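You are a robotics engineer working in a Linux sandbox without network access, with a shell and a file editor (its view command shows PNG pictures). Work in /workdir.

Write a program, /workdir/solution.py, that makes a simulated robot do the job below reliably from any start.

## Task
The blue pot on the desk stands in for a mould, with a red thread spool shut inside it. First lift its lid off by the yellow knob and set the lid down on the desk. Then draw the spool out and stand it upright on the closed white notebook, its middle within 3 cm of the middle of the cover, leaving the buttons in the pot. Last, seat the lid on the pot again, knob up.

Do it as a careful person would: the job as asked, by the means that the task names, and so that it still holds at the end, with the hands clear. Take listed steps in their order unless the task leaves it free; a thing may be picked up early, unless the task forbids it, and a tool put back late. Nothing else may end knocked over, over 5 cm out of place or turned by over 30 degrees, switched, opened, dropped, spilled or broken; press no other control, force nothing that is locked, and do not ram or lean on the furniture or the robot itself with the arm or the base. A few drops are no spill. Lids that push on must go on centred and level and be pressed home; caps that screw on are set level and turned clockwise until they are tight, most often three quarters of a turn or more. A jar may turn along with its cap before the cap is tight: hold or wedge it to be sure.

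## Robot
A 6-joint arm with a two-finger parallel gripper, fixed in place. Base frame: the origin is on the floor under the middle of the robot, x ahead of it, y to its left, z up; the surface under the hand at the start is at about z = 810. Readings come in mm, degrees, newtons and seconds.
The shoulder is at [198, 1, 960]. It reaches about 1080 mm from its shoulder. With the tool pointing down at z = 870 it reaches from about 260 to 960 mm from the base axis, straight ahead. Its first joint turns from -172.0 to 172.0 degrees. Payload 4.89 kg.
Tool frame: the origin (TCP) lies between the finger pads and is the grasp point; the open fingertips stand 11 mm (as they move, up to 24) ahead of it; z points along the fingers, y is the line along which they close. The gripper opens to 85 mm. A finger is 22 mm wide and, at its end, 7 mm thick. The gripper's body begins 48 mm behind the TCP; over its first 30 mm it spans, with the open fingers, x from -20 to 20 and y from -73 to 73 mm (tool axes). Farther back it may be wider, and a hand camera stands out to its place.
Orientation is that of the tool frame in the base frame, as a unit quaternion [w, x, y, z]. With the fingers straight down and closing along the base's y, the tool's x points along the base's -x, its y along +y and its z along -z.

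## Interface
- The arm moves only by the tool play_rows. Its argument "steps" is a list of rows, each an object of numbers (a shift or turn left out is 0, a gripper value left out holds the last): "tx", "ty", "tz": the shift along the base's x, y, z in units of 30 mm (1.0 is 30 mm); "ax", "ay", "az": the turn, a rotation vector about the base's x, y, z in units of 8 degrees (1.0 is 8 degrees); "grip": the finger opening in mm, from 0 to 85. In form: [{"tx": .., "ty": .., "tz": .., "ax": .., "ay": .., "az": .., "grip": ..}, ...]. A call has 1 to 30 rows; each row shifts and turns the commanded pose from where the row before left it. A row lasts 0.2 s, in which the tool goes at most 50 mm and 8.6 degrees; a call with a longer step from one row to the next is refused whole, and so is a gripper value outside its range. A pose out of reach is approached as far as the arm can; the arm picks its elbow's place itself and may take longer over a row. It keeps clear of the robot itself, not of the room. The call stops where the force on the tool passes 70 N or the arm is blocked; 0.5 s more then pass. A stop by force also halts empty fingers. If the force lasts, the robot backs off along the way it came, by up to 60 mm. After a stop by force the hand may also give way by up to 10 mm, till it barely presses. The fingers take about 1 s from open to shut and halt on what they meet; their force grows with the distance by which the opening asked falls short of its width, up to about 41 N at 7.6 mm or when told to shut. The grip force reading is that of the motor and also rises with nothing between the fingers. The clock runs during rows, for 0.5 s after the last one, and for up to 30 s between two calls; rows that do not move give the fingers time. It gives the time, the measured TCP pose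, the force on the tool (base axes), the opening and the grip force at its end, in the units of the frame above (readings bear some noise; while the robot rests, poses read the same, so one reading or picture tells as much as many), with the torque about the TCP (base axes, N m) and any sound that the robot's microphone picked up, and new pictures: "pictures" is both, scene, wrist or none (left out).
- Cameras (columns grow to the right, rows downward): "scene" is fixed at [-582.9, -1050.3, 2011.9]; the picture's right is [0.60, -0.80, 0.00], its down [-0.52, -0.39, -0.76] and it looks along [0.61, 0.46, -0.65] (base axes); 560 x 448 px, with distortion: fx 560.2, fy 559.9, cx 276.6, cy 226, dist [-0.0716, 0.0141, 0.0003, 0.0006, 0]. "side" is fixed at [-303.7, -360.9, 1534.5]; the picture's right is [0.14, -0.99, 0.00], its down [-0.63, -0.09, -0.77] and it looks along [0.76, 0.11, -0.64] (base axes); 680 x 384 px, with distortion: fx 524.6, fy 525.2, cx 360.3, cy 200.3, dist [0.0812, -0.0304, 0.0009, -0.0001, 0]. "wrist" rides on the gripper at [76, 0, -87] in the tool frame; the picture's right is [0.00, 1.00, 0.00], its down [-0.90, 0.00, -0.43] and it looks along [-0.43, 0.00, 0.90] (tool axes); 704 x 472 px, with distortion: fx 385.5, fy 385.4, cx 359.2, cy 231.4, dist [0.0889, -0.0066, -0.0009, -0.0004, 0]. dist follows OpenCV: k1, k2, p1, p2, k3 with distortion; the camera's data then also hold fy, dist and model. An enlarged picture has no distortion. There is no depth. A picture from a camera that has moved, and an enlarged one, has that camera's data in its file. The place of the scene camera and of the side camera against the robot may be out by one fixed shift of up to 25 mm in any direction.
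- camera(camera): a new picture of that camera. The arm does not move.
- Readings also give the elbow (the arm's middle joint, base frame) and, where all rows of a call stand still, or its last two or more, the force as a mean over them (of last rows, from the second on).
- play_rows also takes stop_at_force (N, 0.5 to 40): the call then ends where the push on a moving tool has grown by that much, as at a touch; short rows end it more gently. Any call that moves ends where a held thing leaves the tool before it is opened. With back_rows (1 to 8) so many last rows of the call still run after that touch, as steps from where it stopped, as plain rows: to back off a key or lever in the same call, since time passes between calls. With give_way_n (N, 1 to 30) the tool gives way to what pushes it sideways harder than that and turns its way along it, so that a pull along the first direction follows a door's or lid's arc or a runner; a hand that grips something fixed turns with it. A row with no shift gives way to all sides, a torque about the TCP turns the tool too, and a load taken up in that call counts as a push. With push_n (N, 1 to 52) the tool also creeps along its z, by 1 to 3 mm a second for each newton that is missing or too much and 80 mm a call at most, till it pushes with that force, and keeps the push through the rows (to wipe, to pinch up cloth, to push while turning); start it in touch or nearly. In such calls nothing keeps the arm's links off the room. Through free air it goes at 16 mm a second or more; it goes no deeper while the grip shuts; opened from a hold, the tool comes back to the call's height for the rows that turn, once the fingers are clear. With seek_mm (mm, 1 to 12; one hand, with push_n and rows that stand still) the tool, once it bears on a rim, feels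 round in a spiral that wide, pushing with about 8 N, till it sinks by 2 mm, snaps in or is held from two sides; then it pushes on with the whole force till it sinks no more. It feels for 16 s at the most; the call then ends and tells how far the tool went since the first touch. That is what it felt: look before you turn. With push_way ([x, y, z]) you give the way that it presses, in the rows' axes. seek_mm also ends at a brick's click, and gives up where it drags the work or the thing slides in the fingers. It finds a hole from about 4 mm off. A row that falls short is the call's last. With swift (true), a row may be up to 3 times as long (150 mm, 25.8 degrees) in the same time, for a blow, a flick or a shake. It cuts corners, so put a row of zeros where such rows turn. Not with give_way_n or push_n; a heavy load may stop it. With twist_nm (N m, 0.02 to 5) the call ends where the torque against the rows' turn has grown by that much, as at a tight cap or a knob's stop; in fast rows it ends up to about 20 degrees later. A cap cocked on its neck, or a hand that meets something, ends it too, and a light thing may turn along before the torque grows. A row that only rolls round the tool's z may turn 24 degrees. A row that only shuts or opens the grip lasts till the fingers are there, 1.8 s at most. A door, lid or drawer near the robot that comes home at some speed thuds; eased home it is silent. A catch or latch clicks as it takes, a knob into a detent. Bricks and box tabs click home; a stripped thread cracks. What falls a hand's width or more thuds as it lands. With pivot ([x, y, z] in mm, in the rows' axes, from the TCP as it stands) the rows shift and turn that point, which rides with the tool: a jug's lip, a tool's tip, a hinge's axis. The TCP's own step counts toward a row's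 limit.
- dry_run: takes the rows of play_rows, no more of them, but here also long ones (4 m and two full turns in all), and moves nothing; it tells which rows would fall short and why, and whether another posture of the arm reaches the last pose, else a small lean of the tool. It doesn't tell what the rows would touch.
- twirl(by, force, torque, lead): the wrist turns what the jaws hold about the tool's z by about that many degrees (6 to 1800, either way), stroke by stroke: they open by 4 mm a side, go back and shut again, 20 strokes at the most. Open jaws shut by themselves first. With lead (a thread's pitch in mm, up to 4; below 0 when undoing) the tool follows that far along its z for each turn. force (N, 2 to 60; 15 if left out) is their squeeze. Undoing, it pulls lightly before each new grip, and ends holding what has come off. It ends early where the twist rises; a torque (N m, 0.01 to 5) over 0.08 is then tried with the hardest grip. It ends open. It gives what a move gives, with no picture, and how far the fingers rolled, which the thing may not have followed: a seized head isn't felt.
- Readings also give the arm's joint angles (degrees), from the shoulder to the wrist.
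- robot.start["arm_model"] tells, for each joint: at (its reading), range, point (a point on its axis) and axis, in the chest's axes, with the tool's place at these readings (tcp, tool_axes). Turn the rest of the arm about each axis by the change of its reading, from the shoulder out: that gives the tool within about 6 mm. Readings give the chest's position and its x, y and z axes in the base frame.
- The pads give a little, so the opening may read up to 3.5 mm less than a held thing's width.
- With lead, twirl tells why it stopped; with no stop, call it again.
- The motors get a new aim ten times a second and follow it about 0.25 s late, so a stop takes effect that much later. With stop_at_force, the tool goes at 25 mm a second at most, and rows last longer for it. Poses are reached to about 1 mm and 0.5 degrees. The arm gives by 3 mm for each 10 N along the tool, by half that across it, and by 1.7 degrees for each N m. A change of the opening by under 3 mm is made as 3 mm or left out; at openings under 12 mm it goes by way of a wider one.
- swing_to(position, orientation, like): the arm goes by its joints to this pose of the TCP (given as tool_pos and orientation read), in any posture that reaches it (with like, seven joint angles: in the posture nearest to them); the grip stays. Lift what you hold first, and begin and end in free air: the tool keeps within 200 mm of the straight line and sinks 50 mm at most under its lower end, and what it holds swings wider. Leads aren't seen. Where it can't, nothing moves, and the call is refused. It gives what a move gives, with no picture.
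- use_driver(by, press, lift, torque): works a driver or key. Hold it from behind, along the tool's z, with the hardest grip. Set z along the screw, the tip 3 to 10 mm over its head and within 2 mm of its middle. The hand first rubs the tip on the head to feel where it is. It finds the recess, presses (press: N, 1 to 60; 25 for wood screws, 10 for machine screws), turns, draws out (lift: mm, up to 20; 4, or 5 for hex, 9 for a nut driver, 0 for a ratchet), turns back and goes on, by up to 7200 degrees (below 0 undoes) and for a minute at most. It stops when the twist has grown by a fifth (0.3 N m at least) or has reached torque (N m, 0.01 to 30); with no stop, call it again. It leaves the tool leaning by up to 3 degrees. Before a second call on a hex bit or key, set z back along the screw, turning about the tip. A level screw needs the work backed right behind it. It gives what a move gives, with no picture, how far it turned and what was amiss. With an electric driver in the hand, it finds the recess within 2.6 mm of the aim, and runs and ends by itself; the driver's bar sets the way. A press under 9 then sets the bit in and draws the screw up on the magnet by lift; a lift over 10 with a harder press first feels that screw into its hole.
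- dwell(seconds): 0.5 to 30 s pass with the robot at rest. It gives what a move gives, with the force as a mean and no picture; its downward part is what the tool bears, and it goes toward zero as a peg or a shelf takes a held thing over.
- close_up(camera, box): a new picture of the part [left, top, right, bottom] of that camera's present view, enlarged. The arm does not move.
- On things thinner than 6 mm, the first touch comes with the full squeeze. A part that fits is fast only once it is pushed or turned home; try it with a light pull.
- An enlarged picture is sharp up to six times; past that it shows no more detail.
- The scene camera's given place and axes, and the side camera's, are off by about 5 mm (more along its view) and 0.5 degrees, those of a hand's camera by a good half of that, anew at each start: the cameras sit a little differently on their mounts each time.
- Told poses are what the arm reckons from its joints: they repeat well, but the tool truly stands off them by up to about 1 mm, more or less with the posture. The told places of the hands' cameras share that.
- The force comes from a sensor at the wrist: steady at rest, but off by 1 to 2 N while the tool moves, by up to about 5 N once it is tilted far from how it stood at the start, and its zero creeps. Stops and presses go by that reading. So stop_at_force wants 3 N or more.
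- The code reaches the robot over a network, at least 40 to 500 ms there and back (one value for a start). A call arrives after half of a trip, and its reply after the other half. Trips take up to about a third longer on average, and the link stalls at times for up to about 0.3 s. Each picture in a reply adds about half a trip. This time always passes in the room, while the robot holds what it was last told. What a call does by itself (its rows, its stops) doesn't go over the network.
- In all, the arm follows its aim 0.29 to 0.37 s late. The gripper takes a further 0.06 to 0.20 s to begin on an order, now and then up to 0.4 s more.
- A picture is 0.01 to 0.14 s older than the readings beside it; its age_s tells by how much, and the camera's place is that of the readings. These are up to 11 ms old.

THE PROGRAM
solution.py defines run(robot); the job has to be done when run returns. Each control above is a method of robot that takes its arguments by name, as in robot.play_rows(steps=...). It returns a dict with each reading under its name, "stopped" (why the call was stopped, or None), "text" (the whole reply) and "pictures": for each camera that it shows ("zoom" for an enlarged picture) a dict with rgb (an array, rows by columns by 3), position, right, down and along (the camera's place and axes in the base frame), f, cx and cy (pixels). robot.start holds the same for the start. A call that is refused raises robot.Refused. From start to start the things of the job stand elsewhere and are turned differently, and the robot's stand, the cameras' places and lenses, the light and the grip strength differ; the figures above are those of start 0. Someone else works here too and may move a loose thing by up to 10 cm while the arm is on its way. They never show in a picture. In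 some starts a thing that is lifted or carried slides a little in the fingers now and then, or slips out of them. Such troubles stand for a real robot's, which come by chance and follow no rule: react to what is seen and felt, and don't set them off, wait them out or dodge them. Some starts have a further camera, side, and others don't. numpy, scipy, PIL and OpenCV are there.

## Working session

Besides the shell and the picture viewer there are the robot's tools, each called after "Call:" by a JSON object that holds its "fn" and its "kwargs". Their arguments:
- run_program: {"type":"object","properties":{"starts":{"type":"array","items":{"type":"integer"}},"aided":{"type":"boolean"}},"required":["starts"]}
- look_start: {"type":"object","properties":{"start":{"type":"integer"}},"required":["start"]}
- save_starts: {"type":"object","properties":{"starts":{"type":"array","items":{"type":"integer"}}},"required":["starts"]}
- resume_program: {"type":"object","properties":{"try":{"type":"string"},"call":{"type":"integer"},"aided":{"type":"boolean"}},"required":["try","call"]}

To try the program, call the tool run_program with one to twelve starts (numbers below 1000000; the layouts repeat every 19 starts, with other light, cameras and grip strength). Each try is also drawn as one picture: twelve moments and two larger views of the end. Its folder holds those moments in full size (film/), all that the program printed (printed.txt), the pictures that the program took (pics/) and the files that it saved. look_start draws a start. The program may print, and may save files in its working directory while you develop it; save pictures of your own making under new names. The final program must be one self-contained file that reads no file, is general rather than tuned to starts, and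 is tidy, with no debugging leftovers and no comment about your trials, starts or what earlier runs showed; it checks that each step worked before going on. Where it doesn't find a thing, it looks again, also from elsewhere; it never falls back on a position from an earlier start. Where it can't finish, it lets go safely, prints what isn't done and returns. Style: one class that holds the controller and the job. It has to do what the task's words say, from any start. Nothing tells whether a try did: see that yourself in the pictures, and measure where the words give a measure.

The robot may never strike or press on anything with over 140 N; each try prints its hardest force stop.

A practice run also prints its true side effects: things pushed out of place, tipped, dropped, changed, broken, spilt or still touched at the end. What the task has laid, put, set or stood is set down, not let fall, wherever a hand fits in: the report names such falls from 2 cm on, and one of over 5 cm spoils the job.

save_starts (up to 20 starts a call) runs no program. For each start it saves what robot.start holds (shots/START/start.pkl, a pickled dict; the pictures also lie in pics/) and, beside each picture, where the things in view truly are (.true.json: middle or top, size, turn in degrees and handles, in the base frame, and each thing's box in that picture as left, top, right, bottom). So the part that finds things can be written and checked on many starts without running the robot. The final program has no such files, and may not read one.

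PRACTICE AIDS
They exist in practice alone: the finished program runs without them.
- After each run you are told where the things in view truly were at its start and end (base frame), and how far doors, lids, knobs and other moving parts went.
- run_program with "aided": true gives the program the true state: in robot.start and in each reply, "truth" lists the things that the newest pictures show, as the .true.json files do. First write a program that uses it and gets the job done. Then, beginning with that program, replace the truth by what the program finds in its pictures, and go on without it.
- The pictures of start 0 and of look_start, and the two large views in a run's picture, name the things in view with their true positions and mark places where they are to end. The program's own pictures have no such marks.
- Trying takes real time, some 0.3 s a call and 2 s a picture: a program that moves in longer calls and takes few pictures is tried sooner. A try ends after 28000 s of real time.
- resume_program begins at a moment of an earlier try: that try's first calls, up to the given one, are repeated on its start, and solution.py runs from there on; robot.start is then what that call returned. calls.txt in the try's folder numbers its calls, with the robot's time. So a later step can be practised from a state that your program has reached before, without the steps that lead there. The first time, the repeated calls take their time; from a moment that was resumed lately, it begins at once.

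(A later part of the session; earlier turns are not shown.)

Call:
{"fn": "run_program", "kwargs": {"starts": [115,116,117,118,119,120,121,122,123,124,131,133]}}

```text
start 115: the program ran to its end; ended at 146 s after 74 calls; force stops 0; side effects: none; picture: runs/028_start115/film.png
truly, at the start (base frame, mm): pot lid middle [409.0, -426.0, 960.0], turned -135.0 degrees; wall desk top top [583.0, -159.0, 810.0], turned -135.0 degrees; notebook middle [360.0, -315.0, 819.0], turned -67.0 degrees; pot middle [409.0, -426.0, 875.0], turned -135.0 degrees; crumpled tissue middle [248.0, -468.0, 957.0], turned -125.0 degrees; notebook cover middle [361.0, -317.0, 828.0], turned to -0.0 degrees (shut 0.0, open 170.0); remote power key middle [302.0, -246.0, 829.0], slid to -0.0 (shut 0.0, open 2.0); remote plus key middle [290.0, -266.0, 829.0], slid to -0.0 (shut 0.0, open 2.0); swab box lid middle [419.0, -115.0, 837.0], turned -147.0 degrees; remote minus key middle [279.0, -248.0, 829.0], slid to -0.0 (shut 0.0, open 2.0); remote control middle [296.0, -250.0, 819.0], turned -60.0 degrees; lip balm middle [511.0, -180.0, 817.0], turned -147.0 degrees; water bottle middle [470.0, -407.0, 1491.0], turned -75.0 degrees; swab box middle [419.0, -115.0, 822.0], turned -147.0 degrees; crumpled tissue middle [272.0, -493.0, 904.0], turned -131.0 degrees; crumpled tissue middle [279.0, -535.0, 945.0], turned -161.0 degrees
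truly, at the end (base frame, mm): pot lid middle [409.0, -425.0, 960.0], turned -135.0 degrees; wall desk top top [583.0, -159.0, 810.0], turned -135.0 degrees; thread spool middle [333.0, -330.0, 850.0], turned -51.0 degrees; notebook middle [333.0, -329.0, 819.0], turned -67.0 degrees; pot middle [409.0, -425.0, 875.0], turned -135.0 degrees; crumpled tissue middle [248.0, -468.0, 957.0], turned -125.0 degrees; crumpled tissue middle [272.0, -493.0, 904.0], turned -131.0 degrees; crumpled tissue middle [279.0, -535.0, 945.0], turned -161.0 degrees; notebook cover middle [334.0, -331.0, 828.0], turned to -0.0 degrees (shut 0.0, open 170.0); desk bin middle [261.0, -499.0, 882.0], turned -127.0 degrees; remote plus key middle [290.0, -266.0, 829.0], slid to -0.0 (shut 0.0, open 2.0); remote minus key middle [279.0, -248.0, 829.0], slid to -0.0 (shut 0.0, open 2.0); remote power key middle [302.0, -246.0, 829.0], slid to -0.0 (shut 0.0, open 2.0); crumpled tissue middle [261.0, -497.0, 847.0], turned -135.0 degrees; remote control middle [296.0, -250.0, 819.0], turned -60.0 degrees; right desk drawer middle [325.0, -302.0, 707.0], slid to 0.0 (shut 0.0, open 290.0)
truly, parts that move: notebook cover turns from 0 (shut) to 170 (open) degrees: -0 at the start, -0 to -0 on the way, -0 at the end; remote power key slides from 0 (shut) to 2 (open) mm: -0 at the start, -0 to -0 on the way, -0 at the end; remote plus key slides from 0 (shut) to 2 (open) mm: -0 at the start, -0 to -0 on the way, -0 at the end; remote minus key slides from 0 (shut) to 2 (open) mm: -0 at the start, -0 to -0 on the way, -0 at the end; right desk drawer slides from 0 (shut) to 290 (open) mm: 0 at the start, 0 to 0 on the way, 0 at the end; left desk drawer slides from 0 (shut) to 290 (open) mm: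 0 at the start, 0 to 0 on the way, 0 at the end
Done: the spool stands on the notebook and the lid is seated.

start 116: the program ran to its end; ended at 147 s after 72 calls; force stops 0; side effects: none; picture: runs/028_start116/film.png
truly, at the start (base frame, mm): pot lid middle [515.0, -390.0, 960.0], turned -135.0 degrees; wall desk top top [689.0, -124.0, 810.0], turned -135.0 degrees; notebook middle [467.0, -279.0, 819.0], turned -67.0 degrees; pot middle [515.0, -390.0, 875.0], turned -135.0 degrees; crumpled tissue middle [354.0, -432.0, 957.0], turned -125.0 degrees; crumpled tissue middle [385.0, -499.0, 945.0], turned -161.0 degrees; crumpled tissue middle [378.0, -457.0, 904.0], turned -131.0 degrees; notebook cover middle [468.0, -282.0, 828.0], turned to -0.0 degrees (shut 0.0, open 170.0); remote plus key middle [396.0, -230.0, 829.0], slid to -0.0 (shut 0.0, open 2.0); remote power key middle [409.0, -211.0, 829.0], slid to -0.0 (shut 0.0, open 2.0); remote minus key middle [385.0, -212.0, 829.0], slid to -0.0 (shut 0.0, open 2.0); desk bin middle [367.0, -463.0, 882.0], turned -127.0 degrees; remote control middle [402.0, -215.0, 819.0], turned -60.0 degrees; crumpled tissue middle [367.0, -461.0, 847.0], turned -135.0 degrees; swab box lid middle [525.0, -80.0, 837.0], turned -147.0 degrees; swab box middle [525.0, -80.0, 822.0], turned -147.0 degrees
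truly, at the end (base frame, mm): pot lid middle [513.0, -390.0, 960.0], turned -135.0 degrees; wall desk top top [689.0, -124.0, 810.0], turned -135.0 degrees; thread spool middle [467.0, -280.0, 850.0], turned -141.0 degrees; notebook middle [467.0, -279.0, 819.0], turned -67.0 degrees; pot middle [515.0, -390.0, 875.0], turned -135.0 degrees; crumpled tissue middle [354.0, -432.0, 957.0], turned -125.0 degrees; crumpled tissue middle [378.0, -457.0, 904.0], turned -131.0 degrees; crumpled tissue middle [385.0, -499.0, 945.0], turned -161.0 degrees; remote plus key middle [396.0, -230.0, 829.0], slid to -0.0 (shut 0.0, open 2.0); notebook cover middle [468.0, -282.0, 828.0], turned to -0.0 degrees (shut 0.0, open 170.0); remote minus key middle [385.0, -212.0, 829.0], slid to -0.0 (shut 0.0, open 2.0); remote power key middle [409.0, -211.0, 829.0], slid to -0.0 (shut 0.0, open 2.0); desk bin middle [367.0, -463.0, 882.0], turned -127.0 degrees; remote control middle [402.0, -215.0, 819.0], turned -60.0 degrees; crumpled tissue middle [367.0, -461.0, 847.0], turned -135.0 degrees; swab box lid middle [525.0, -80.0, 837.0], turned -147.0 degrees
truly, parts that move: notebook cover turns from 0 (shut) to 170 (open) degrees: -0 at the start, -0 to -0 on the way, -0 at the end; remote plus key slides from 0 (shut) to 2 (open) mm: -0 at the start, -0 to -0 on the way, -0 at the end; remote power key slides from 0 (shut) to 2 (open) mm: -0 at the start, -0 to -0 on the way, -0 at the end; remote minus key slides from 0 (shut) to 2 (open) mm: -0 at the start, -0 to -0 on the way, -0 at the end; right desk drawer slides from 0 (shut) to 290 (open) mm: 0 at the start, 0 to 0 on the way, 0 at the end; light switch turns from -5 (shut) to 5 (open) degrees: 5 at the start, 5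 to 5 on the way, 5 at the end; left desk drawer slides from 0 (shut) to 290 (open) mm: 0 at the start, 0 to 0 on the way, 0 at the end
Done: the spool stands on the notebook and the lid is seated.

start 117: the program ran to its end; ended at 143 s after 72 calls; force stops 0; side effects: none; picture: runs/028_start117/film.png
truly, at the start (base frame, mm): pot lid middle [444.0, -390.0, 960.0], turned -135.0 degrees; wall desk top top [619.0, -124.0, 810.0], turned -135.0 degrees; notebook middle [396.0, -279.0, 819.0], turned -67.0 degrees; pot middle [444.0, -390.0, 875.0], turned -135.0 degrees; swab box lid middle [455.0, -80.0, 837.0], turned -147.0 degrees; remote power key middle [338.0, -211.0, 829.0], slid to -0.0 (shut 0.0, open 2.0); notebook cover middle [397.0, -282.0, 828.0], turned to -0.0 degrees (shut 0.0, open 170.0); remote plus key middle [325.0, -230.0, 829.0], slid to -0.0 (shut 0.0, open 2.0); remote minus key middle [314.0, -212.0, 829.0], slid to -0.0 (shut 0.0, open 2.0); swab box middle [455.0, -80.0, 822.0], turned -147.0 degrees; remote control middle [331.0, -215.0, 819.0], turned -60.0 degrees; lip balm middle [546.0, -144.0, 817.0], turned -147.0 degrees; crumpled tissue middle [284.0, -432.0, 957.0], turned -125.0 degrees; water bottle middle [505.0, -372.0, 1491.0], turned -75.0 degrees; crumpled tissue middle [307.0, -457.0, 904.0], turned -131.0 degrees; crumpled tissue middle [314.0, -499.0, 945.0], turned -161.0 degrees
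truly, at the end (base frame, mm): pot lid middle [444.0, -390.0, 960.0], turned -135.0 degrees; wall desk top top [619.0, -124.0, 810.0], turned -135.0 degrees; thread spool middle [396.0, -280.0, 850.0], turned -123.0 degrees; notebook middle [396.0, -279.0, 819.0], turned -67.0 degrees; pot middle [444.0, -389.0, 875.0], turned -135.0 degrees; crumpled tissue middle [284.0, -432.0, 957.0], turned -125.0 degrees; crumpled tissue middle [307.0, -457.0, 904.0], turned -131.0 degrees; crumpled tissue middle [314.0, -499.0, 945.0], turned -161.0 degrees; remote plus key middle [325.0, -230.0, 829.0], slid to -0.0 (shut 0.0, open 2.0); notebook cover middle [397.0, -282.0, 828.0], turned to -0.0 degrees (shut 0.0, open 170.0); remote minus key middle [314.0, -212.0, 829.0], slid to -0.0 (shut 0.0, open 2.0); remote power key middle [338.0, -211.0, 829.0], slid to -0.0 (shut 0.0, open 2.0); desk bin middle [296.0, -463.0, 882.0], turned -127.0 degrees; remote control middle [331.0, -215.0, 819.0], turned -60.0 degrees; crumpled tissue middle [297.0, -461.0, 847.0], turned -135.0 degrees; swab box lid middle [455.0, -80.0, 837.0], turned -147.0 degrees
truly, parts that move: remote power key slides from 0 (shut) to 2 (open) mm: -0 at the start, -0 to -0 on the way, -0 at the end; notebook cover turns from 0 (shut) to 170 (open) degrees: -0 at the start, -0 to -0 on the way, -0 at the end; remote plus key slides from 0 (shut) to 2 (open) mm: -0 at the start, -0 to -0 on the way, -0 at the end; remote minus key slides from 0 (shut) to 2 (open) mm: -0 at the start, -0 to -0 on the way, -0 at the end; right desk drawer slides from 0 (shut) to 290 (open) mm: 0 at the start, 0 to 0 on the way, 0 at the end; light switch turns from -5 (shut) to 5 (open) degrees: 5 at the start, 5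 to 5 on the way, 5 at the end; left desk drawer slides from 0 (shut) to 290 (open) mm: 0 at the start, 0 to 0 on the way, 0 at the end
Done: the spool stands on the notebook and the lid is seated.

start 118: the program ran to its end; ended at 158 s after 72 calls; force stops 0; side effects: none; picture: runs/028_start118/film.png
truly, at the start (base frame, mm): pot lid middle [409.0, -426.0, 960.0], turned -135.0 degrees; wall desk top top [583.0, -159.0, 810.0], turned -135.0 degrees; notebook middle [360.0, -315.0, 819.0], turned -67.0 degrees; pot middle [409.0, -426.0, 875.0], turned -135.0 degrees; crumpled tissue middle [248.0, -468.0, 957.0], turned -125.0 degrees; crumpled tissue middle [279.0, -535.0, 945.0], turned -161.0 degrees; crumpled tissue middle [272.0, -493.0, 904.0], turned -131.0 degrees; desk bin middle [261.0, -499.0, 882.0], turned -127.0 degrees; crumpled tissue middle [261.0, -497.0, 847.0], turned -135.0 degrees; notebook cover middle [361.0, -317.0, 828.0], turned to -0.0 degrees (shut 0.0, open 170.0); remote plus key middle [290.0, -266.0, 829.0], slid to -0.0 (shut 0.0, open 2.0); remote minus key middle [279.0, -248.0, 829.0], slid to -0.0 (shut 0.0, open 2.0); remote power key middle [302.0, -246.0, 829.0], slid to -0.0 (shut 0.0, open 2.0); remote control middle [296.0, -250.0, 819.0], turned -60.0 degrees; water bottle middle [470.0, -407.0, 1491.0], turned -75.0 degrees; right desk drawer middle [325.0, -302.0, 707.0], slid to 0.0 (shut 0.0, open 290.0)
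truly, at the end (base frame, mm): pot lid middle [409.0, -426.0, 960.0], turned -137.0 degrees; wall desk top top [583.0, -159.0, 810.0], turned -135.0 degrees; thread spool middle [361.0, -314.0, 850.0], turned -133.0 degrees; notebook middle [360.0, -315.0, 819.0], turned -67.0 degrees; pot middle [409.0, -425.0, 875.0], turned -135.0 degrees; crumpled tissue middle [248.0, -468.0, 957.0], turned -125.0 degrees; crumpled tissue middle [272.0, -493.0, 904.0], turned -131.0 degrees; crumpled tissue middle [279.0, -535.0, 945.0], turned -161.0 degrees; remote plus key middle [290.0, -266.0, 829.0], slid to -0.0 (shut 0.0, open 2.0); notebook cover middle [361.0, -317.0, 828.0], turned to -0.0 degrees (shut 0.0, open 170.0); remote power key middle [302.0, -246.0, 829.0], slid to -0.0 (shut 0.0, open 2.0); remote minus key middle [279.0, -248.0, 829.0], slid to -0.0 (shut 0.0, open 2.0); remote control middle [296.0, -250.0, 819.0], turned -60.0 degrees; desk bin middle [261.0, -499.0, 882.0], turned -127.0 degrees; swab box lid middle [419.0, -115.0, 837.0], turned -147.0 degrees; swab box middle [419.0, -115.0, 822.0], turned -147.0 degrees
truly, parts that move: notebook cover turns from 0 (shut) to 170 (open) degrees: -0 at the start, -0 to -0 on the way, -0 at the end; remote plus key slides from 0 (shut) to 2 (open) mm: -0 at the start, -0 to -0 on the way, -0 at the end; remote minus key slides from 0 (shut) to 2 (open) mm: -0 at the start, -0 to -0 on the way, -0 at the end; remote power key slides from 0 (shut) to 2 (open) mm: -0 at the start, -0 to -0 on the way, -0 at the end; right desk drawer slides from 0 (shut) to 290 (open) mm: 0 at the start, 0 to 0 on the way, 0 at the end; light switch turns from -5 (shut) to 5 (open) degrees: 5 at the start, 5 to 5 on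 the way, 5 at the end; left desk drawer slides from 0 (shut) to 290 (open) mm: 0 at the start, 0 to 0 on the way, 0 at the end
Done: the spool stands on the notebook and the lid is seated.

start 119: the program ran to its end; ended at 153 s after 72 calls; force stops 0; side effects: none; picture: runs/028_start119/film.png
truly, at the start (base frame, mm): pot lid middle [515.0, -390.0, 960.0], turned -135.0 degrees; wall desk top top [689.0, -124.0, 810.0], turned -135.0 degrees; notebook middle [467.0, -279.0, 819.0], turned -67.0 degrees; pot middle [515.0, -390.0, 875.0], turned -135.0 degrees; crumpled tissue middle [354.0, -432.0, 957.0], turned -125.0 degrees; crumpled tissue middle [385.0, -499.0, 945.0], turned -161.0 degrees; crumpled tissue middle [378.0, -457.0, 904.0], turned -131.0 degrees; desk bin middle [367.0, -463.0, 882.0], turned -127.0 degrees; crumpled tissue middle [367.0, -461.0, 847.0], turned -135.0 degrees; remote plus key middle [396.0, -230.0, 829.0], slid to -0.0 (shut 0.0, open 2.0); notebook cover middle [468.0, -282.0, 828.0], turned to -0.0 degrees (shut 0.0, open 170.0); remote minus key middle [385.0, -212.0, 829.0], slid to -0.0 (shut 0.0, open 2.0); remote power key middle [409.0, -211.0, 829.0], slid to -0.0 (shut 0.0, open 2.0); remote control middle [402.0, -215.0, 819.0], turned -60.0 degrees
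truly, at the end (base frame, mm): pot lid middle [515.0, -391.0, 960.0], turned -133.0 degrees; wall desk top top [689.0, -124.0, 810.0], turned -135.0 degrees; thread spool middle [467.0, -280.0, 850.0], turned -135.0 degrees; notebook middle [467.0, -279.0, 819.0], turned -67.0 degrees; pot middle [515.0, -390.0, 875.0], turned -135.0 degrees; crumpled tissue middle [354.0, -432.0, 957.0], turned -125.0 degrees; crumpled tissue middle [378.0, -457.0, 904.0], turned -131.0 degrees; crumpled tissue middle [385.0, -499.0, 945.0], turned -161.0 degrees; remote plus key middle [396.0, -230.0, 829.0], slid to -0.0 (shut 0.0, open 2.0); notebook cover middle [468.0, -282.0, 828.0], turned to -0.0 degrees (shut 0.0, open 170.0); remote minus key middle [385.0, -212.0, 829.0], slid to -0.0 (shut 0.0, open 2.0); remote power key middle [409.0, -211.0, 829.0], slid to -0.0 (shut 0.0, open 2.0); remote control middle [402.0, -215.0, 819.0], turned -60.0 degrees; desk bin middle [367.0, -463.0, 882.0], turned -127.0 degrees; swab box lid middle [525.0, -80.0, 837.0], turned -147.0 degrees; swab box middle [525.0, -80.0, 822.0], turned -147.0 degrees
truly, parts that move: remote plus key slides from 0 (shut) to 2 (open) mm: -0 at the start, -0 to -0 on the way, -0 at the end; notebook cover turns from 0 (shut) to 170 (open) degrees: -0 at the start, -0 to -0 on the way, -0 at the end; remote minus key slides from 0 (shut) to 2 (open) mm: -0 at the start, -0 to -0 on the way, -0 at the end; remote power key slides from 0 (shut) to 2 (open) mm: -0 at the start, -0 to -0 on the way, -0 at the end; right desk drawer slides from 0 (shut) to 290 (open) mm: 0 at the start, 0 to 0 on the way, 0 at the end; light switch turns from -5 (shut) to 5 (open) degrees: 5 at the start, 5 to 5 on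 the way, 5 at the end; left desk drawer slides from 0 (shut) to 290 (open) mm: 0 at the start, 0 to 0 on the way, 0 at the end
Done: the spool stands on the notebook and the lid is seated.

start 120: the program ran to its end; ended at 173 s after 73 calls; force stops 0; side effects: none; picture: runs/028_start120/film.png
truly, at the start (base frame, mm): pot lid middle [444.0, -390.0, 960.0], turned -135.0 degrees; wall desk top top [619.0, -124.0, 810.0], turned -135.0 degrees; notebook middle [396.0, -279.0, 819.0], turned -67.0 degrees; pot middle [444.0, -390.0, 875.0], turned -135.0 degrees; lip balm middle [546.0, -144.0, 817.0], turned -147.0 degrees; swab box lid middle [455.0, -80.0, 837.0], turned -147.0 degrees; mid-length used cotton swab middle [667.0, 55.0, 812.0], turned -19.0 degrees; swab box middle [455.0, -80.0, 822.0], turned -147.0 degrees; short used cotton swab middle [645.0, 112.0, 812.0], turned -116.0 degrees; short used cotton swab middle [739.0, 97.0, 812.0], turned -107.0 degrees; phone charger middle [834.0, 20.0, 825.0], turned -141.0 degrees; long used cotton swab middle [760.0, 118.0, 812.0], turned -99.0 degrees; notebook cover middle [397.0, -282.0, 828.0], turned to -0.0 degrees (shut 0.0, open 170.0); remote power key middle [338.0, -211.0, 829.0], slid to -0.0 (shut 0.0, open 2.0); remote control middle [331.0, -215.0, 819.0], turned -60.0 degrees; remote plus key middle [325.0, -230.0, 829.0], slid to -0.0 (shut 0.0, open 2.0)
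truly, at the end (base frame, mm): pot lid middle [444.0, -390.0, 960.0], turned -135.0 degrees; wall desk top top [619.0, -124.0, 810.0], turned -135.0 degrees; thread spool middle [394.0, -280.0, 850.0], turned -122.0 degrees; notebook middle [396.0, -279.0, 819.0], turned -67.0 degrees; pot middle [445.0, -390.0, 875.0], turned -135.0 degrees; crumpled tissue middle [284.0, -432.0, 957.0], turned -125.0 degrees; crumpled tissue middle [307.0, -457.0, 904.0], turned -131.0 degrees; crumpled tissue middle [314.0, -499.0, 945.0], turned -161.0 degrees; remote plus key middle [325.0, -230.0, 829.0], slid to -0.0 (shut 0.0, open 2.0); notebook cover middle [397.0, -282.0, 828.0], turned to -0.0 degrees (shut 0.0, open 170.0); remote minus key middle [314.0, -212.0, 829.0], slid to -0.0 (shut 0.0, open 2.0); remote power key middle [338.0, -211.0, 829.0], slid to -0.0 (shut 0.0, open 2.0); remote control middle [331.0, -215.0, 819.0], turned -60.0 degrees; desk bin middle [296.0, -463.0, 882.0], turned -127.0 degrees; crumpled tissue middle [297.0, -461.0, 847.0], turned -135.0 degrees; swab box lid middle [455.0, -80.0, 837.0], turned -147.0 degrees
truly, parts that move: notebook cover turns from 0 (shut) to 170 (open) degrees: -0 at the start, -0 to -0 on the way, -0 at the end; remote power key slides from 0 (shut) to 2 (open) mm: -0 at the start, -0 to -0 on the way, -0 at the end; remote plus key slides from 0 (shut) to 2 (open) mm: -0 at the start, -0 to -0 on the way, -0 at the end; remote minus key slides from 0 (shut) to 2 (open) mm: -0 at the start, -0 to -0 on the way, -0 at the end; right desk drawer slides from 0 (shut) to 290 (open) mm: 0 at the start, 0 to 0 on the way, 0 at the end; left desk drawer slides from 0 (shut) to 290 (open) mm: 0 at the start, 0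 to 0 on the way, 0 at the end
Done: the spool stands on the notebook and the lid is seated.

start 121: the program ran to its end; ended at 298 s after 173 calls; force stops 0; side effects: none; picture: runs/028_start121/film.png
truly, at the start (base frame, mm): pot lid middle [409.0, -426.0, 960.0], turned -135.0 degrees; wall desk top top [583.0, -159.0, 810.0], turned -135.0 degrees; notebook middle [360.0, -315.0, 819.0], turned -67.0 degrees; pot middle [409.0, -426.0, 875.0], turned -135.0 degrees; swab box lid middle [419.0, -115.0, 837.0], turned -147.0 degrees; lip balm middle [511.0, -180.0, 817.0], turned -147.0 degrees; swab box middle [419.0, -115.0, 822.0], turned -147.0 degrees; remote power key middle [303.0, -246.0, 829.0], slid to -0.0 (shut 0.0, open 2.0); notebook cover middle [361.0, -317.0, 828.0], turned to -0.0 degrees (shut 0.0, open 170.0); remote plus key middle [290.0, -266.0, 829.0], slid to -0.0 (shut 0.0, open 2.0); remote minus key middle [279.0, -248.0, 829.0], slid to -0.0 (shut 0.0, open 2.0); remote control middle [296.0, -250.0, 819.0], turned -60.0 degrees; crumpled tissue middle [248.0, -468.0, 957.0], turned -125.0 degrees; crumpled tissue middle [272.0, -492.0, 904.0], turned -131.0 degrees; crumpled tissue middle [279.0, -535.0, 945.0], turned -161.0 degrees; mid-length used cotton swab middle [631.0, 19.0, 812.0], turned -19.0 degrees
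truly, at the end (base frame, mm): pot lid middle [409.0, -427.0, 960.0], turned -130.0 degrees; wall desk top top [583.0, -159.0, 810.0], turned -135.0 degrees; thread spool middle [361.0, -316.0, 850.0], turned -123.0 degrees; notebook middle [360.0, -315.0, 819.0], turned -67.0 degrees; pot middle [409.0, -426.0, 875.0], turned -135.0 degrees; crumpled tissue middle [248.0, -468.0, 957.0], turned -125.0 degrees; crumpled tissue middle [272.0, -492.0, 904.0], turned -131.0 degrees; crumpled tissue middle [279.0, -535.0, 945.0], turned -161.0 degrees; remote plus key middle [290.0, -266.0, 829.0], slid to -0.0 (shut 0.0, open 2.0); notebook cover middle [361.0, -317.0, 828.0], turned to -0.0 degrees (shut 0.0, open 170.0); remote minus key middle [279.0, -248.0, 829.0], slid to -0.0 (shut 0.0, open 2.0); remote power key middle [303.0, -246.0, 829.0], slid to -0.0 (shut 0.0, open 2.0); desk bin middle [261.0, -498.0, 882.0], turned -127.0 degrees; remote control middle [296.0, -250.0, 819.0], turned -60.0 degrees; swab box lid middle [419.0, -115.0, 837.0], turned -147.0 degrees; right desk drawer middle [325.0, -302.0, 707.0], slid to 0.0 (shut 0.0, open 290.0)
truly, parts that move: remote power key slides from 0 (shut) to 2 (open) mm: -0 at the start, -0 to -0 on the way, -0 at the end; notebook cover turns from 0 (shut) to 170 (open) degrees: -0 at the start, -0 to -0 on the way, -0 at the end; remote plus key slides from 0 (shut) to 2 (open) mm: -0 at the start, -0 to -0 on the way, -0 at the end; remote minus key slides from 0 (shut) to 2 (open) mm: -0 at the start, -0 to -0 on the way, -0 at the end; right desk drawer slides from 0 (shut) to 290 (open) mm: 0 at the start, 0 to 0 on the way, 0 at the end; left desk drawer slides from 0 (shut) to 290 (open) mm: 0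 at the start, 0 to 0 on the way, 0 at the end
close pot: the lid is not seated
close pot: the lid is not seated
close pot: the lid is not seated
Done: the spool stands on the notebook and the lid is seated.

start 122: the program ran to its end; ended at 146 s after 73 calls; force stops 0; side effects: none; picture: runs/028_start122/film.png
truly, at the start (base frame, mm): pot lid middle [515.0, -390.0, 960.0], turned -135.0 degrees; wall desk top top [689.0, -124.0, 810.0], turned -135.0 degrees; notebook middle [467.0, -279.0, 819.0], turned -67.0 degrees; pot middle [515.0, -390.0, 875.0], turned -135.0 degrees; swab box lid middle [525.0, -80.0, 837.0], turned -147.0 degrees; swab box middle [525.0, -80.0, 822.0], turned -147.0 degrees; lip balm middle [617.0, -144.0, 817.0], turned -147.0 degrees; remote power key middle [409.0, -211.0, 829.0], slid to -0.0 (shut 0.0, open 2.0); remote control middle [402.0, -215.0, 819.0], turned -60.0 degrees; notebook cover middle [468.0, -282.0, 828.0], turned to -0.0 degrees (shut 0.0, open 170.0); mid-length used cotton swab middle [738.0, 55.0, 812.0], turned -19.0 degrees; short used cotton swab middle [716.0, 112.0, 812.0], turned -116.0 degrees; crumpled tissue middle [354.0, -432.0, 957.0], turned -125.0 degrees; water bottle middle [576.0, -372.0, 1491.0], turned -75.0 degrees
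truly, at the end (base frame, mm): pot lid middle [515.0, -391.0, 960.0], turned -135.0 degrees; wall desk top top [689.0, -124.0, 810.0], turned -135.0 degrees; thread spool middle [466.0, -281.0, 850.0], turned -142.0 degrees; notebook middle [467.0, -279.0, 819.0], turned -67.0 degrees; pot middle [515.0, -390.0, 875.0], turned -135.0 degrees; crumpled tissue middle [354.0, -432.0, 957.0], turned -125.0 degrees; crumpled tissue middle [378.0, -457.0, 904.0], turned -131.0 degrees; crumpled tissue middle [385.0, -499.0, 945.0], turned -161.0 degrees; remote plus key middle [396.0, -230.0, 829.0], slid to -0.0 (shut 0.0, open 2.0); notebook cover middle [468.0, -282.0, 828.0], turned to -0.0 degrees (shut 0.0, open 170.0); remote minus key middle [385.0, -212.0, 829.0], slid to -0.0 (shut 0.0, open 2.0); remote power key middle [409.0, -211.0, 829.0], slid to -0.0 (shut 0.0, open 2.0); desk bin middle [367.0, -463.0, 882.0], turned -127.0 degrees; remote control middle [402.0, -215.0, 819.0], turned -60.0 degrees; crumpled tissue middle [367.0, -461.0, 847.0], turned -135.0 degrees; swab box lid middle [525.0, -80.0, 837.0], turned -147.0 degrees
truly, parts that move: remote power key slides from 0 (shut) to 2 (open) mm: -0 at the start, -0 to -0 on the way, -0 at the end; notebook cover turns from 0 (shut) to 170 (open) degrees: -0 at the start, -0 to -0 on the way, -0 at the end; remote plus key slides from 0 (shut) to 2 (open) mm: -0 at the start, -0 to -0 on the way, -0 at the end; remote minus key slides from 0 (shut) to 2 (open) mm: -0 at the start, -0 to -0 on the way, -0 at the end; right desk drawer slides from 0 (shut) to 290 (open) mm: 0 at the start, 0 to 0 on the way, 0 at the end; left desk drawer slides from 0 (shut) to 290 (open) mm: 0 at the start, 0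 to 0 on the way, 0 at the end
Done: the spool stands on the notebook and the lid is seated.

start 123: the program ran to its end; ended at 158 s after 72 calls; force stops 0; side effects: none; picture: runs/028_start123/film.png
truly, at the start (base frame, mm): pot lid middle [444.0, -390.0, 960.0], turned -135.0 degrees; wall desk top top [619.0, -124.0, 810.0], turned -135.0 degrees; notebook middle [396.0, -279.0, 819.0], turned -67.0 degrees; pot middle [444.0, -390.0, 875.0], turned -135.0 degrees; crumpled tissue middle [284.0, -432.0, 957.0], turned -125.0 degrees; remote power key middle [338.0, -211.0, 829.0], slid to -0.0 (shut 0.0, open 2.0); notebook cover middle [397.0, -282.0, 828.0], turned to -0.0 degrees (shut 0.0, open 170.0); remote plus key middle [325.0, -230.0, 829.0], slid to -0.0 (shut 0.0, open 2.0); remote minus key middle [314.0, -212.0, 829.0], slid to -0.0 (shut 0.0, open 2.0); water bottle middle [505.0, -372.0, 1491.0], turned -75.0 degrees; swab box lid middle [455.0, -80.0, 837.0], turned -147.0 degrees; remote control middle [331.0, -215.0, 819.0], turned -60.0 degrees; swab box middle [455.0, -80.0, 822.0], turned -147.0 degrees; lip balm middle [546.0, -144.0, 817.0], turned -147.0 degrees; crumpled tissue middle [307.0, -457.0, 904.0], turned -131.0 degrees; crumpled tissue middle [314.0, -499.0, 945.0], turned -161.0 degrees
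truly, at the end (base frame, mm): pot lid middle [444.0, -391.0, 960.0], turned -135.0 degrees; wall desk top top [619.0, -124.0, 810.0], turned -135.0 degrees; thread spool middle [397.0, -280.0, 850.0], turned -142.0 degrees; notebook middle [396.0, -279.0, 819.0], turned -67.0 degrees; pot middle [445.0, -390.0, 875.0], turned -135.0 degrees; crumpled tissue middle [284.0, -432.0, 957.0], turned -125.0 degrees; crumpled tissue middle [307.0, -457.0, 904.0], turned -131.0 degrees; crumpled tissue middle [314.0, -499.0, 945.0], turned -161.0 degrees; remote plus key middle [325.0, -230.0, 829.0], slid to -0.0 (shut 0.0, open 2.0); notebook cover middle [397.0, -282.0, 828.0], turned to -0.0 degrees (shut 0.0, open 170.0); remote minus key middle [314.0, -212.0, 829.0], slid to -0.0 (shut 0.0, open 2.0); remote power key middle [338.0, -211.0, 829.0], slid to -0.0 (shut 0.0, open 2.0); desk bin middle [296.0, -463.0, 882.0], turned -127.0 degrees; remote control middle [331.0, -215.0, 819.0], turned -60.0 degrees; crumpled tissue middle [297.0, -461.0, 847.0], turned -135.0 degrees; swab box lid middle [455.0, -80.0, 837.0], turned -147.0 degrees
truly, parts that move: remote power key slides from 0 (shut) to 2 (open) mm: -0 at the start, -0 to -0 on the way, -0 at the end; notebook cover turns from 0 (shut) to 170 (open) degrees: -0 at the start, -0 to -0 on the way, -0 at the end; remote plus key slides from 0 (shut) to 2 (open) mm: -0 at the start, -0 to -0 on the way, -0 at the end; remote minus key slides from 0 (shut) to 2 (open) mm: -0 at the start, -0 to -0 on the way, -0 at the end
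Done: the spool stands on the notebook and the lid is seated.

start 124: the program ran to its end; ended at 159 s after 72 calls; force stops 0; side effects: none; picture: runs/028_start124/film.png
truly, at the start (base frame, mm): pot lid middle [409.0, -426.0, 960.0], turned -135.0 degrees; wall desk top top [583.0, -159.0, 810.0], turned -135.0 degrees; notebook middle [360.0, -315.0, 819.0], turned -67.0 degrees; pot middle [409.0, -426.0, 875.0], turned -135.0 degrees; crumpled tissue middle [248.0, -468.0, 957.0], turned -125.0 degrees; crumpled tissue middle [279.0, -535.0, 945.0], turned -161.0 degrees; crumpled tissue middle [272.0, -493.0, 904.0], turned -131.0 degrees; desk bin middle [261.0, -499.0, 882.0], turned -127.0 degrees; notebook cover middle [361.0, -317.0, 828.0], turned to -0.0 degrees (shut 0.0, open 170.0); remote plus key middle [290.0, -266.0, 829.0], slid to -0.0 (shut 0.0, open 2.0); crumpled tissue middle [261.0, -497.0, 847.0], turned -135.0 degrees; remote power key middle [302.0, -246.0, 829.0], slid to -0.0 (shut 0.0, open 2.0); remote minus key middle [279.0, -248.0, 829.0], slid to -0.0 (shut 0.0, open 2.0); remote control middle [296.0, -250.0, 819.0], turned -60.0 degrees; swab box lid middle [419.0, -115.0, 837.0], turned -147.0 degrees; swab box middle [419.0, -115.0, 822.0], turned -147.0 degrees
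truly, at the end (base frame, mm): pot lid middle [409.0, -425.0, 960.0], turned -135.0 degrees; wall desk top top [583.0, -159.0, 810.0], turned -135.0 degrees; thread spool middle [361.0, -316.0, 850.0], turned -141.0 degrees; notebook middle [360.0, -315.0, 819.0], turned -67.0 degrees; pot middle [409.0, -426.0, 875.0], turned -135.0 degrees; crumpled tissue middle [248.0, -468.0, 957.0], turned -125.0 degrees; crumpled tissue middle [272.0, -493.0, 904.0], turned -131.0 degrees; crumpled tissue middle [279.0, -535.0, 945.0], turned -161.0 degrees; notebook cover middle [361.0, -317.0, 828.0], turned to -0.0 degrees (shut 0.0, open 170.0); remote plus key middle [290.0, -266.0, 829.0], slid to -0.0 (shut 0.0, open 2.0); remote minus key middle [279.0, -248.0, 829.0], slid to -0.0 (shut 0.0, open 2.0); remote power key middle [302.0, -246.0, 829.0], slid to -0.0 (shut 0.0, open 2.0); desk bin middle [261.0, -499.0, 882.0], turned -127.0 degrees; remote control middle [296.0, -250.0, 819.0], turned -60.0 degrees; crumpled tissue middle [261.0, -497.0, 847.0], turned -135.0 degrees; swab box lid middle [419.0, -115.0, 837.0], turned -147.0 degrees
truly, parts that move: notebook cover turns from 0 (shut) to 170 (open) degrees: -0 at the start, -0 to -0 on the way, -0 at the end; remote plus key slides from 0 (shut) to 2 (open) mm: -0 at the start, -0 to -0 on the way, -0 at the end; remote power key slides from 0 (shut) to 2 (open) mm: -0 at the start, -0 to -0 on the way, -0 at the end; remote minus key slides from 0 (shut) to 2 (open) mm: -0 at the start, -0 to -0 on the way, -0 at the end; right desk drawer slides from 0 (shut) to 290 (open) mm: 0 at the start, 0 to 0 on the way, 0 at the end; left desk drawer slides from 0 (shut) to 290 (open) mm: 0 at the start,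 0 to 0 on the way, 0 at the end
Done: the spool stands on the notebook and the lid is seated.

start 131: the program ran to its end; ended at 159 s after 77 calls; force stops 0; side effects: none; picture: runs/028_start131/film.png
truly, at the start (base frame, mm): pot lid middle [412.0, 740.0, 960.0], turned 0.0 degrees; wall desk top top [100.0, 675.0, 810.0], turned 0.0 degrees; notebook middle [368.0, 628.0, 819.0], turned 68.0 degrees; pot middle [412.0, 740.0, 875.0], turned 0.0 degrees; remote minus key middle [378.0, 522.0, 829.0], slid to -0.0 (shut 0.0, open 2.0); remote power key middle [360.0, 538.0, 829.0], slid to -0.0 (shut 0.0, open 2.0); remote plus key middle [383.0, 543.0, 829.0], slid to -0.0 (shut 0.0, open 2.0); remote control middle [368.0, 536.0, 819.0], turned 75.0 degrees; swab box lid middle [185.0, 528.0, 837.0], turned -12.0 degrees; swab box middle [185.0, 528.0, 822.0], turned -12.0 degrees; notebook cover middle [369.0, 630.0, 828.0], turned to -0.0 degrees (shut 0.0, open 170.0); crumpled tissue middle [555.0, 656.0, 957.0], turned 10.0 degrees; lip balm middle [166.0, 638.0, 817.0], turned -12.0 degrees; crumpled tissue middle [556.0, 690.0, 904.0], turned 4.0 degrees
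truly, at the end (base frame, mm): pot lid middle [411.0, 739.0, 960.0], turned 0.0 degrees; wall desk top top [100.0, 675.0, 810.0], turned 0.0 degrees; thread spool middle [408.0, 615.0, 850.0], turned 12.0 degrees; notebook middle [406.0, 616.0, 819.0], turned 68.0 degrees; pot middle [412.0, 740.0, 875.0], turned 0.0 degrees; crumpled tissue middle [555.0, 656.0, 957.0], turned 10.0 degrees; crumpled tissue middle [556.0, 690.0, 904.0], turned 4.0 degrees; crumpled tissue middle [581.0, 725.0, 945.0], turned -26.0 degrees; desk bin middle [568.0, 687.0, 882.0], turned 8.0 degrees; notebook cover middle [407.0, 618.0, 828.0], turned to -0.0 degrees (shut 0.0, open 170.0); remote plus key middle [383.0, 543.0, 829.0], slid to -0.0 (shut 0.0, open 2.0); remote minus key middle [378.0, 522.0, 829.0], slid to -0.0 (shut 0.0, open 2.0); crumpled tissue middle [567.0, 686.0, 847.0], turned 0.0 degrees; remote power key middle [360.0, 538.0, 829.0], slid to -0.0 (shut 0.0, open 2.0); remote control middle [368.0, 536.0, 819.0], turned 75.0 degrees; right desk drawer middle [384.0, 593.0, 707.0], slid to 0.0 (shut 0.0, open 290.0)
truly, parts that move: remote minus key slides from 0 (shut) to 2 (open) mm: -0 at the start, -0 to -0 on the way, -0 at the end; remote power key slides from 0 (shut) to 2 (open) mm: -0 at the start, -0 to -0 on the way, -0 at the end; remote plus key slides from 0 (shut) to 2 (open) mm: -0 at the start, -0 to -0 on the way, -0 at the end; notebook cover turns from 0 (shut) to 170 (open) degrees: -0 at the start, -0 to -0 on the way, -0 at the end; right desk drawer slides from 0 (shut) to 290 (open) mm: 0 at the start, 0 to 0 on the way, 0 at the end; light switch turns from -5 (shut) to 5 (open) degrees: 5 at the start, 5 to 5 on the way, 5 at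 the end; left desk drawer slides from 0 (shut) to 290 (open) mm: 0 at the start, 0 to 0 on the way, 0 at the end
Done: the spool stands on the notebook and the lid is seated.

start 133: the program ran to its end; ended at 162 s after 75 calls; force stops 0; side effects: none; picture: runs/028_start133/film.png
truly, at the start (base frame, mm): pot lid middle [444.0, -390.0, 960.0], turned -135.0 degrees; wall desk top top [619.0, -124.0, 810.0], turned -135.0 degrees; notebook middle [538.0, -283.0, 819.0], turned -129.0 degrees; pot middle [444.0, -390.0, 875.0], turned -135.0 degrees; swab box lid middle [455.0, -80.0, 837.0], turned -147.0 degrees; lip balm middle [546.0, -144.0, 817.0], turned -147.0 degrees; swab box middle [455.0, -80.0, 822.0], turned -147.0 degrees; light switch middle [925.0, -122.0, 1193.0], turned to 5.0 degrees (shut -5.0, open 5.0); mid-length used cotton swab middle [667.0, 55.0, 812.0], turned -19.0 degrees; notebook cover middle [537.0, -285.0, 828.0], turned to -0.0 degrees (shut 0.0, open 170.0); short used cotton swab middle [645.0, 112.0, 812.0], turned -116.0 degrees; remote power key middle [338.0, -211.0, 829.0], slid to -0.0 (shut 0.0, open 2.0); short used cotton swab middle [739.0, 97.0, 812.0], turned -107.0 degrees; water bottle middle [505.0, -372.0, 1491.0], turned -75.0 degrees; remote control middle [331.0, -215.0, 819.0], turned -60.0 degrees; remote minus key middle [314.0, -212.0, 829.0], slid to -0.0 (shut 0.0, open 2.0)
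truly, at the end (base frame, mm): pot lid middle [445.0, -390.0, 960.0], turned -136.0 degrees; wall desk top top [619.0, -124.0, 810.0], turned -135.0 degrees; thread spool middle [539.0, -282.0, 850.0], turned -138.0 degrees; notebook middle [538.0, -283.0, 819.0], turned -129.0 degrees; pot middle [444.0, -390.0, 875.0], turned -135.0 degrees; notebook cover middle [537.0, -285.0, 828.0], turned to -0.0 degrees (shut 0.0, open 170.0); crumpled tissue middle [284.0, -432.0, 957.0], turned -125.0 degrees; crumpled tissue middle [307.0, -457.0, 904.0], turned -131.0 degrees; remote power key middle [338.0, -211.0, 829.0], slid to -0.0 (shut 0.0, open 2.0); remote plus key middle [325.0, -230.0, 829.0], slid to -0.0 (shut 0.0, open 2.0); crumpled tissue middle [314.0, -499.0, 945.0], turned -161.0 degrees; remote control middle [331.0, -215.0, 819.0], turned -60.0 degrees; remote minus key middle [314.0, -212.0, 829.0], slid to -0.0 (shut 0.0, open 2.0); lip balm middle [546.0, -144.0, 817.0], turned -147.0 degrees; desk bin middle [296.0, -463.0, 882.0], turned -127.0 degrees; swab box lid middle [455.0, -80.0, 837.0], turned -147.0 degrees
truly, parts that move: light switch turns from -5 (shut) to 5 (open) degrees: 5 at the start, 5 to 5 on the way, 5 at the end; notebook cover turns from 0 (shut) to 170 (open) degrees: -0 at the start, -0 to -0 on the way, -0 at the end; remote power key slides from 0 (shut) to 2 (open) mm: -0 at the start, -0 to -0 on the way, -0 at the end; remote minus key slides from 0 (shut) to 2 (open) mm: -0 at the start, -0 to -0 on the way, -0 at the end; remote plus key slides from 0 (shut) to 2 (open) mm: -0 at the start, -0 to -0 on the way, -0 at the end; right desk drawer slides from 0 (shut) to 290 (open) mm: 0 at the start, 0 to 0 on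 the way, 0 at the end; left desk drawer slides from 0 (shut) to 290 (open) mm: 0 at the start, 0 to 0 on the way, 0 at the end
Done: the spool stands on the notebook and the lid is seated.
```

```bash
cd /workdir; grep -E -B12 "not seated" runs/028_start121/log.txt | cut -c1-150; tail -22 runs/028_start121/log.txt | head -15 | cut -c1-150
```

```text
61 t126 g>close_pot>take_lid [580.3, -310.2, 879.9] [-45, 0] Fz -0.2 g 22.4 
62 t129 g>close_pot>carry [407.3, -426.1, 1005.0] [-45, 0] Fz -0.5 g 21.8 
   .. circle_in [ 402.8 -428.7]
63 t130 g>close_pot [412.4, -424.0, 996.6] [-45, 0] Fz 0.4 g 21.8 
64 t131 close_pot>touch_down>feel [412.6, -423.9, 993.4] [-45, 0] Fz 1.0 g 21.8 stopped in row 4: the force on the tool 
65 t133 g>close_pot>press [412.3, -424.1, 993.3] [-45, 0] Fz 4.8 g 21.8 
66 t0 g>close_pot>look None  Fz 0 g None 
   .. circle_in [ 408.4 -426.6]
67 t135 close_pot>release>jaws [412.2, -424.2, 993.3] [-45, 0] Fz 0.4 g 38.4 
68 t136 g>close_pot>release [412.5, -424.6, 1036.5] [-45, 0] Fz -0.3 g 38.4 
69 t0 g>close_pot>look None  Fz 0 g None 
   .. lid_in [ 411.2 -423.5  976.3] 0.5
   !! close_pot RuntimeError('the lid is not seated')
--
97 t180 g>close_pot>press [405.3, -430.9, 990.8] [-45, 0] Fz 3.6 g 22.1 
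98 t0 g>close_pot>look None  Fz 0 g None 
   .. circle_in [ 407.6 -428.6]
99 t182 g>close_pot [406.0, -429.1, 997.1] [-45, 0] Fz -0.5 g 22.1 
100 t184 close_pot>touch_down>feel [405.6, -429.5, 991.4] [-45, 0] Fz 1.2 g 22.1 stopped in row 5: the force on the tool 
101 t185 g>close_pot>press [405.5, -429.3, 990.7] [-45, 0] Fz 4.4 g 22.1 
102 t0 g>close_pot>look None  Fz 0 g None 
   .. circle_in [ 407.6 -427.1]
103 t187 close_pot>release>jaws [405.6, -429.1, 988.7] [-45, 0] Fz 0.2 g 38.4 
104 t188 g>close_pot>release [405.6, -429.2, 1033.5] [-45, 0] Fz 0.3 g 38.4 
105 t0 g>close_pot>look None  Fz 0 g None 
   .. lid_in [ 404.8 -428.3  975.2] 0.7
   !! close_pot RuntimeError('the lid is not seated')
--
129 t226 g>close_pot>take_lid [579.3, -310.5, 879.5] [-45, 0] Fz -0.1 g 22.4 
130 t229 g>close_pot>carry [407.8, -426.4, 1005.3] [-45, 0] Fz 0.3 g 22.1 
   .. circle_in [ 406.3 -428.8]
131 t230 g>close_pot [409.7, -423.9, 996.7] [-45, 0] Fz -0.1 g 22.1 
132 t232 close_pot>touch_down>feel [410.0, -424.1, 991.3] [-45, 0] Fz 0.6 g 22.1 stopped in row 5: the force on the tool 
133 t233 g>close_pot>press [410.5, -424.0, 990.7] [-45, 0] Fz 3.7 g 22.1 
134 t0 g>close_pot>look None  Fz 0 g None 
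   .. circle_in [ 409.7 -426.3]
135 t235 close_pot>release>jaws [410.4, -424.3, 988.9] [-45, 0] Fz 0.0 g 38.4 
136 t236 g>close_pot>release [410.4, -423.9, 1033.9] [-45, 0] Fz 0.0 g 38.4 
137 t0 g>close_pot>look None  Fz 0 g None 
   .. lid_in [ 410.1 -423.9  975.4] 0.5
   !! close_pot RuntimeError('the lid is not seated')
158 t270 close_pot>take_lid>feel [579.8, -309.8, 863.9] [-46, 0] Fz 0.9 g 45.1 
159 t0 close_pot>take_lid>look None  Fz 0 g None 
   .. circle_in [ 580.4 -311.2]
160 t272 take_lid>grip>jaws [579.7, -309.8, 863.9] [-45, 0] Fz 0.8 g 22.1 
161 t274 g>close_pot>take_lid [579.5, -309.6, 880.0] [-45, 0] Fz 0.2 g 22.1 
162 t277 g>close_pot>carry [408.1, -427.1, 1004.9] [-45, 0] Fz 0.4 g 22.1 
   .. circle_in [ 409.  -427.6]
163 t278 g>close_pot [407.4, -427.3, 997.0] [-45, 0] Fz 0.1 g 22.1 
164 t280 close_pot>touch_down>feel [407.5, -427.7, 988.9] [-45, 0] Fz 0.8 g 22.1 stopped in row 6: the force on the tool 
165 t281 g>close_pot>press [407.0, -427.4, 989.2] [-45, 0] Fz 5.1 g 22.1 
166 t0 g>close_pot>look None  Fz 0 g None 
   .. circle_in [ 408.  -428.2]
167 t283 close_pot>release>jaws [407.0, -427.4, 989.2] [-45, 0] Fz 0.3 g 38.4 
168 t285 g>close_pot>release [407.1, -427.0, 1031.2] [-45, 0] Fz 0.4 g 38.4 
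169 t0 g>close_pot>look None  Fz 0 g None 
```

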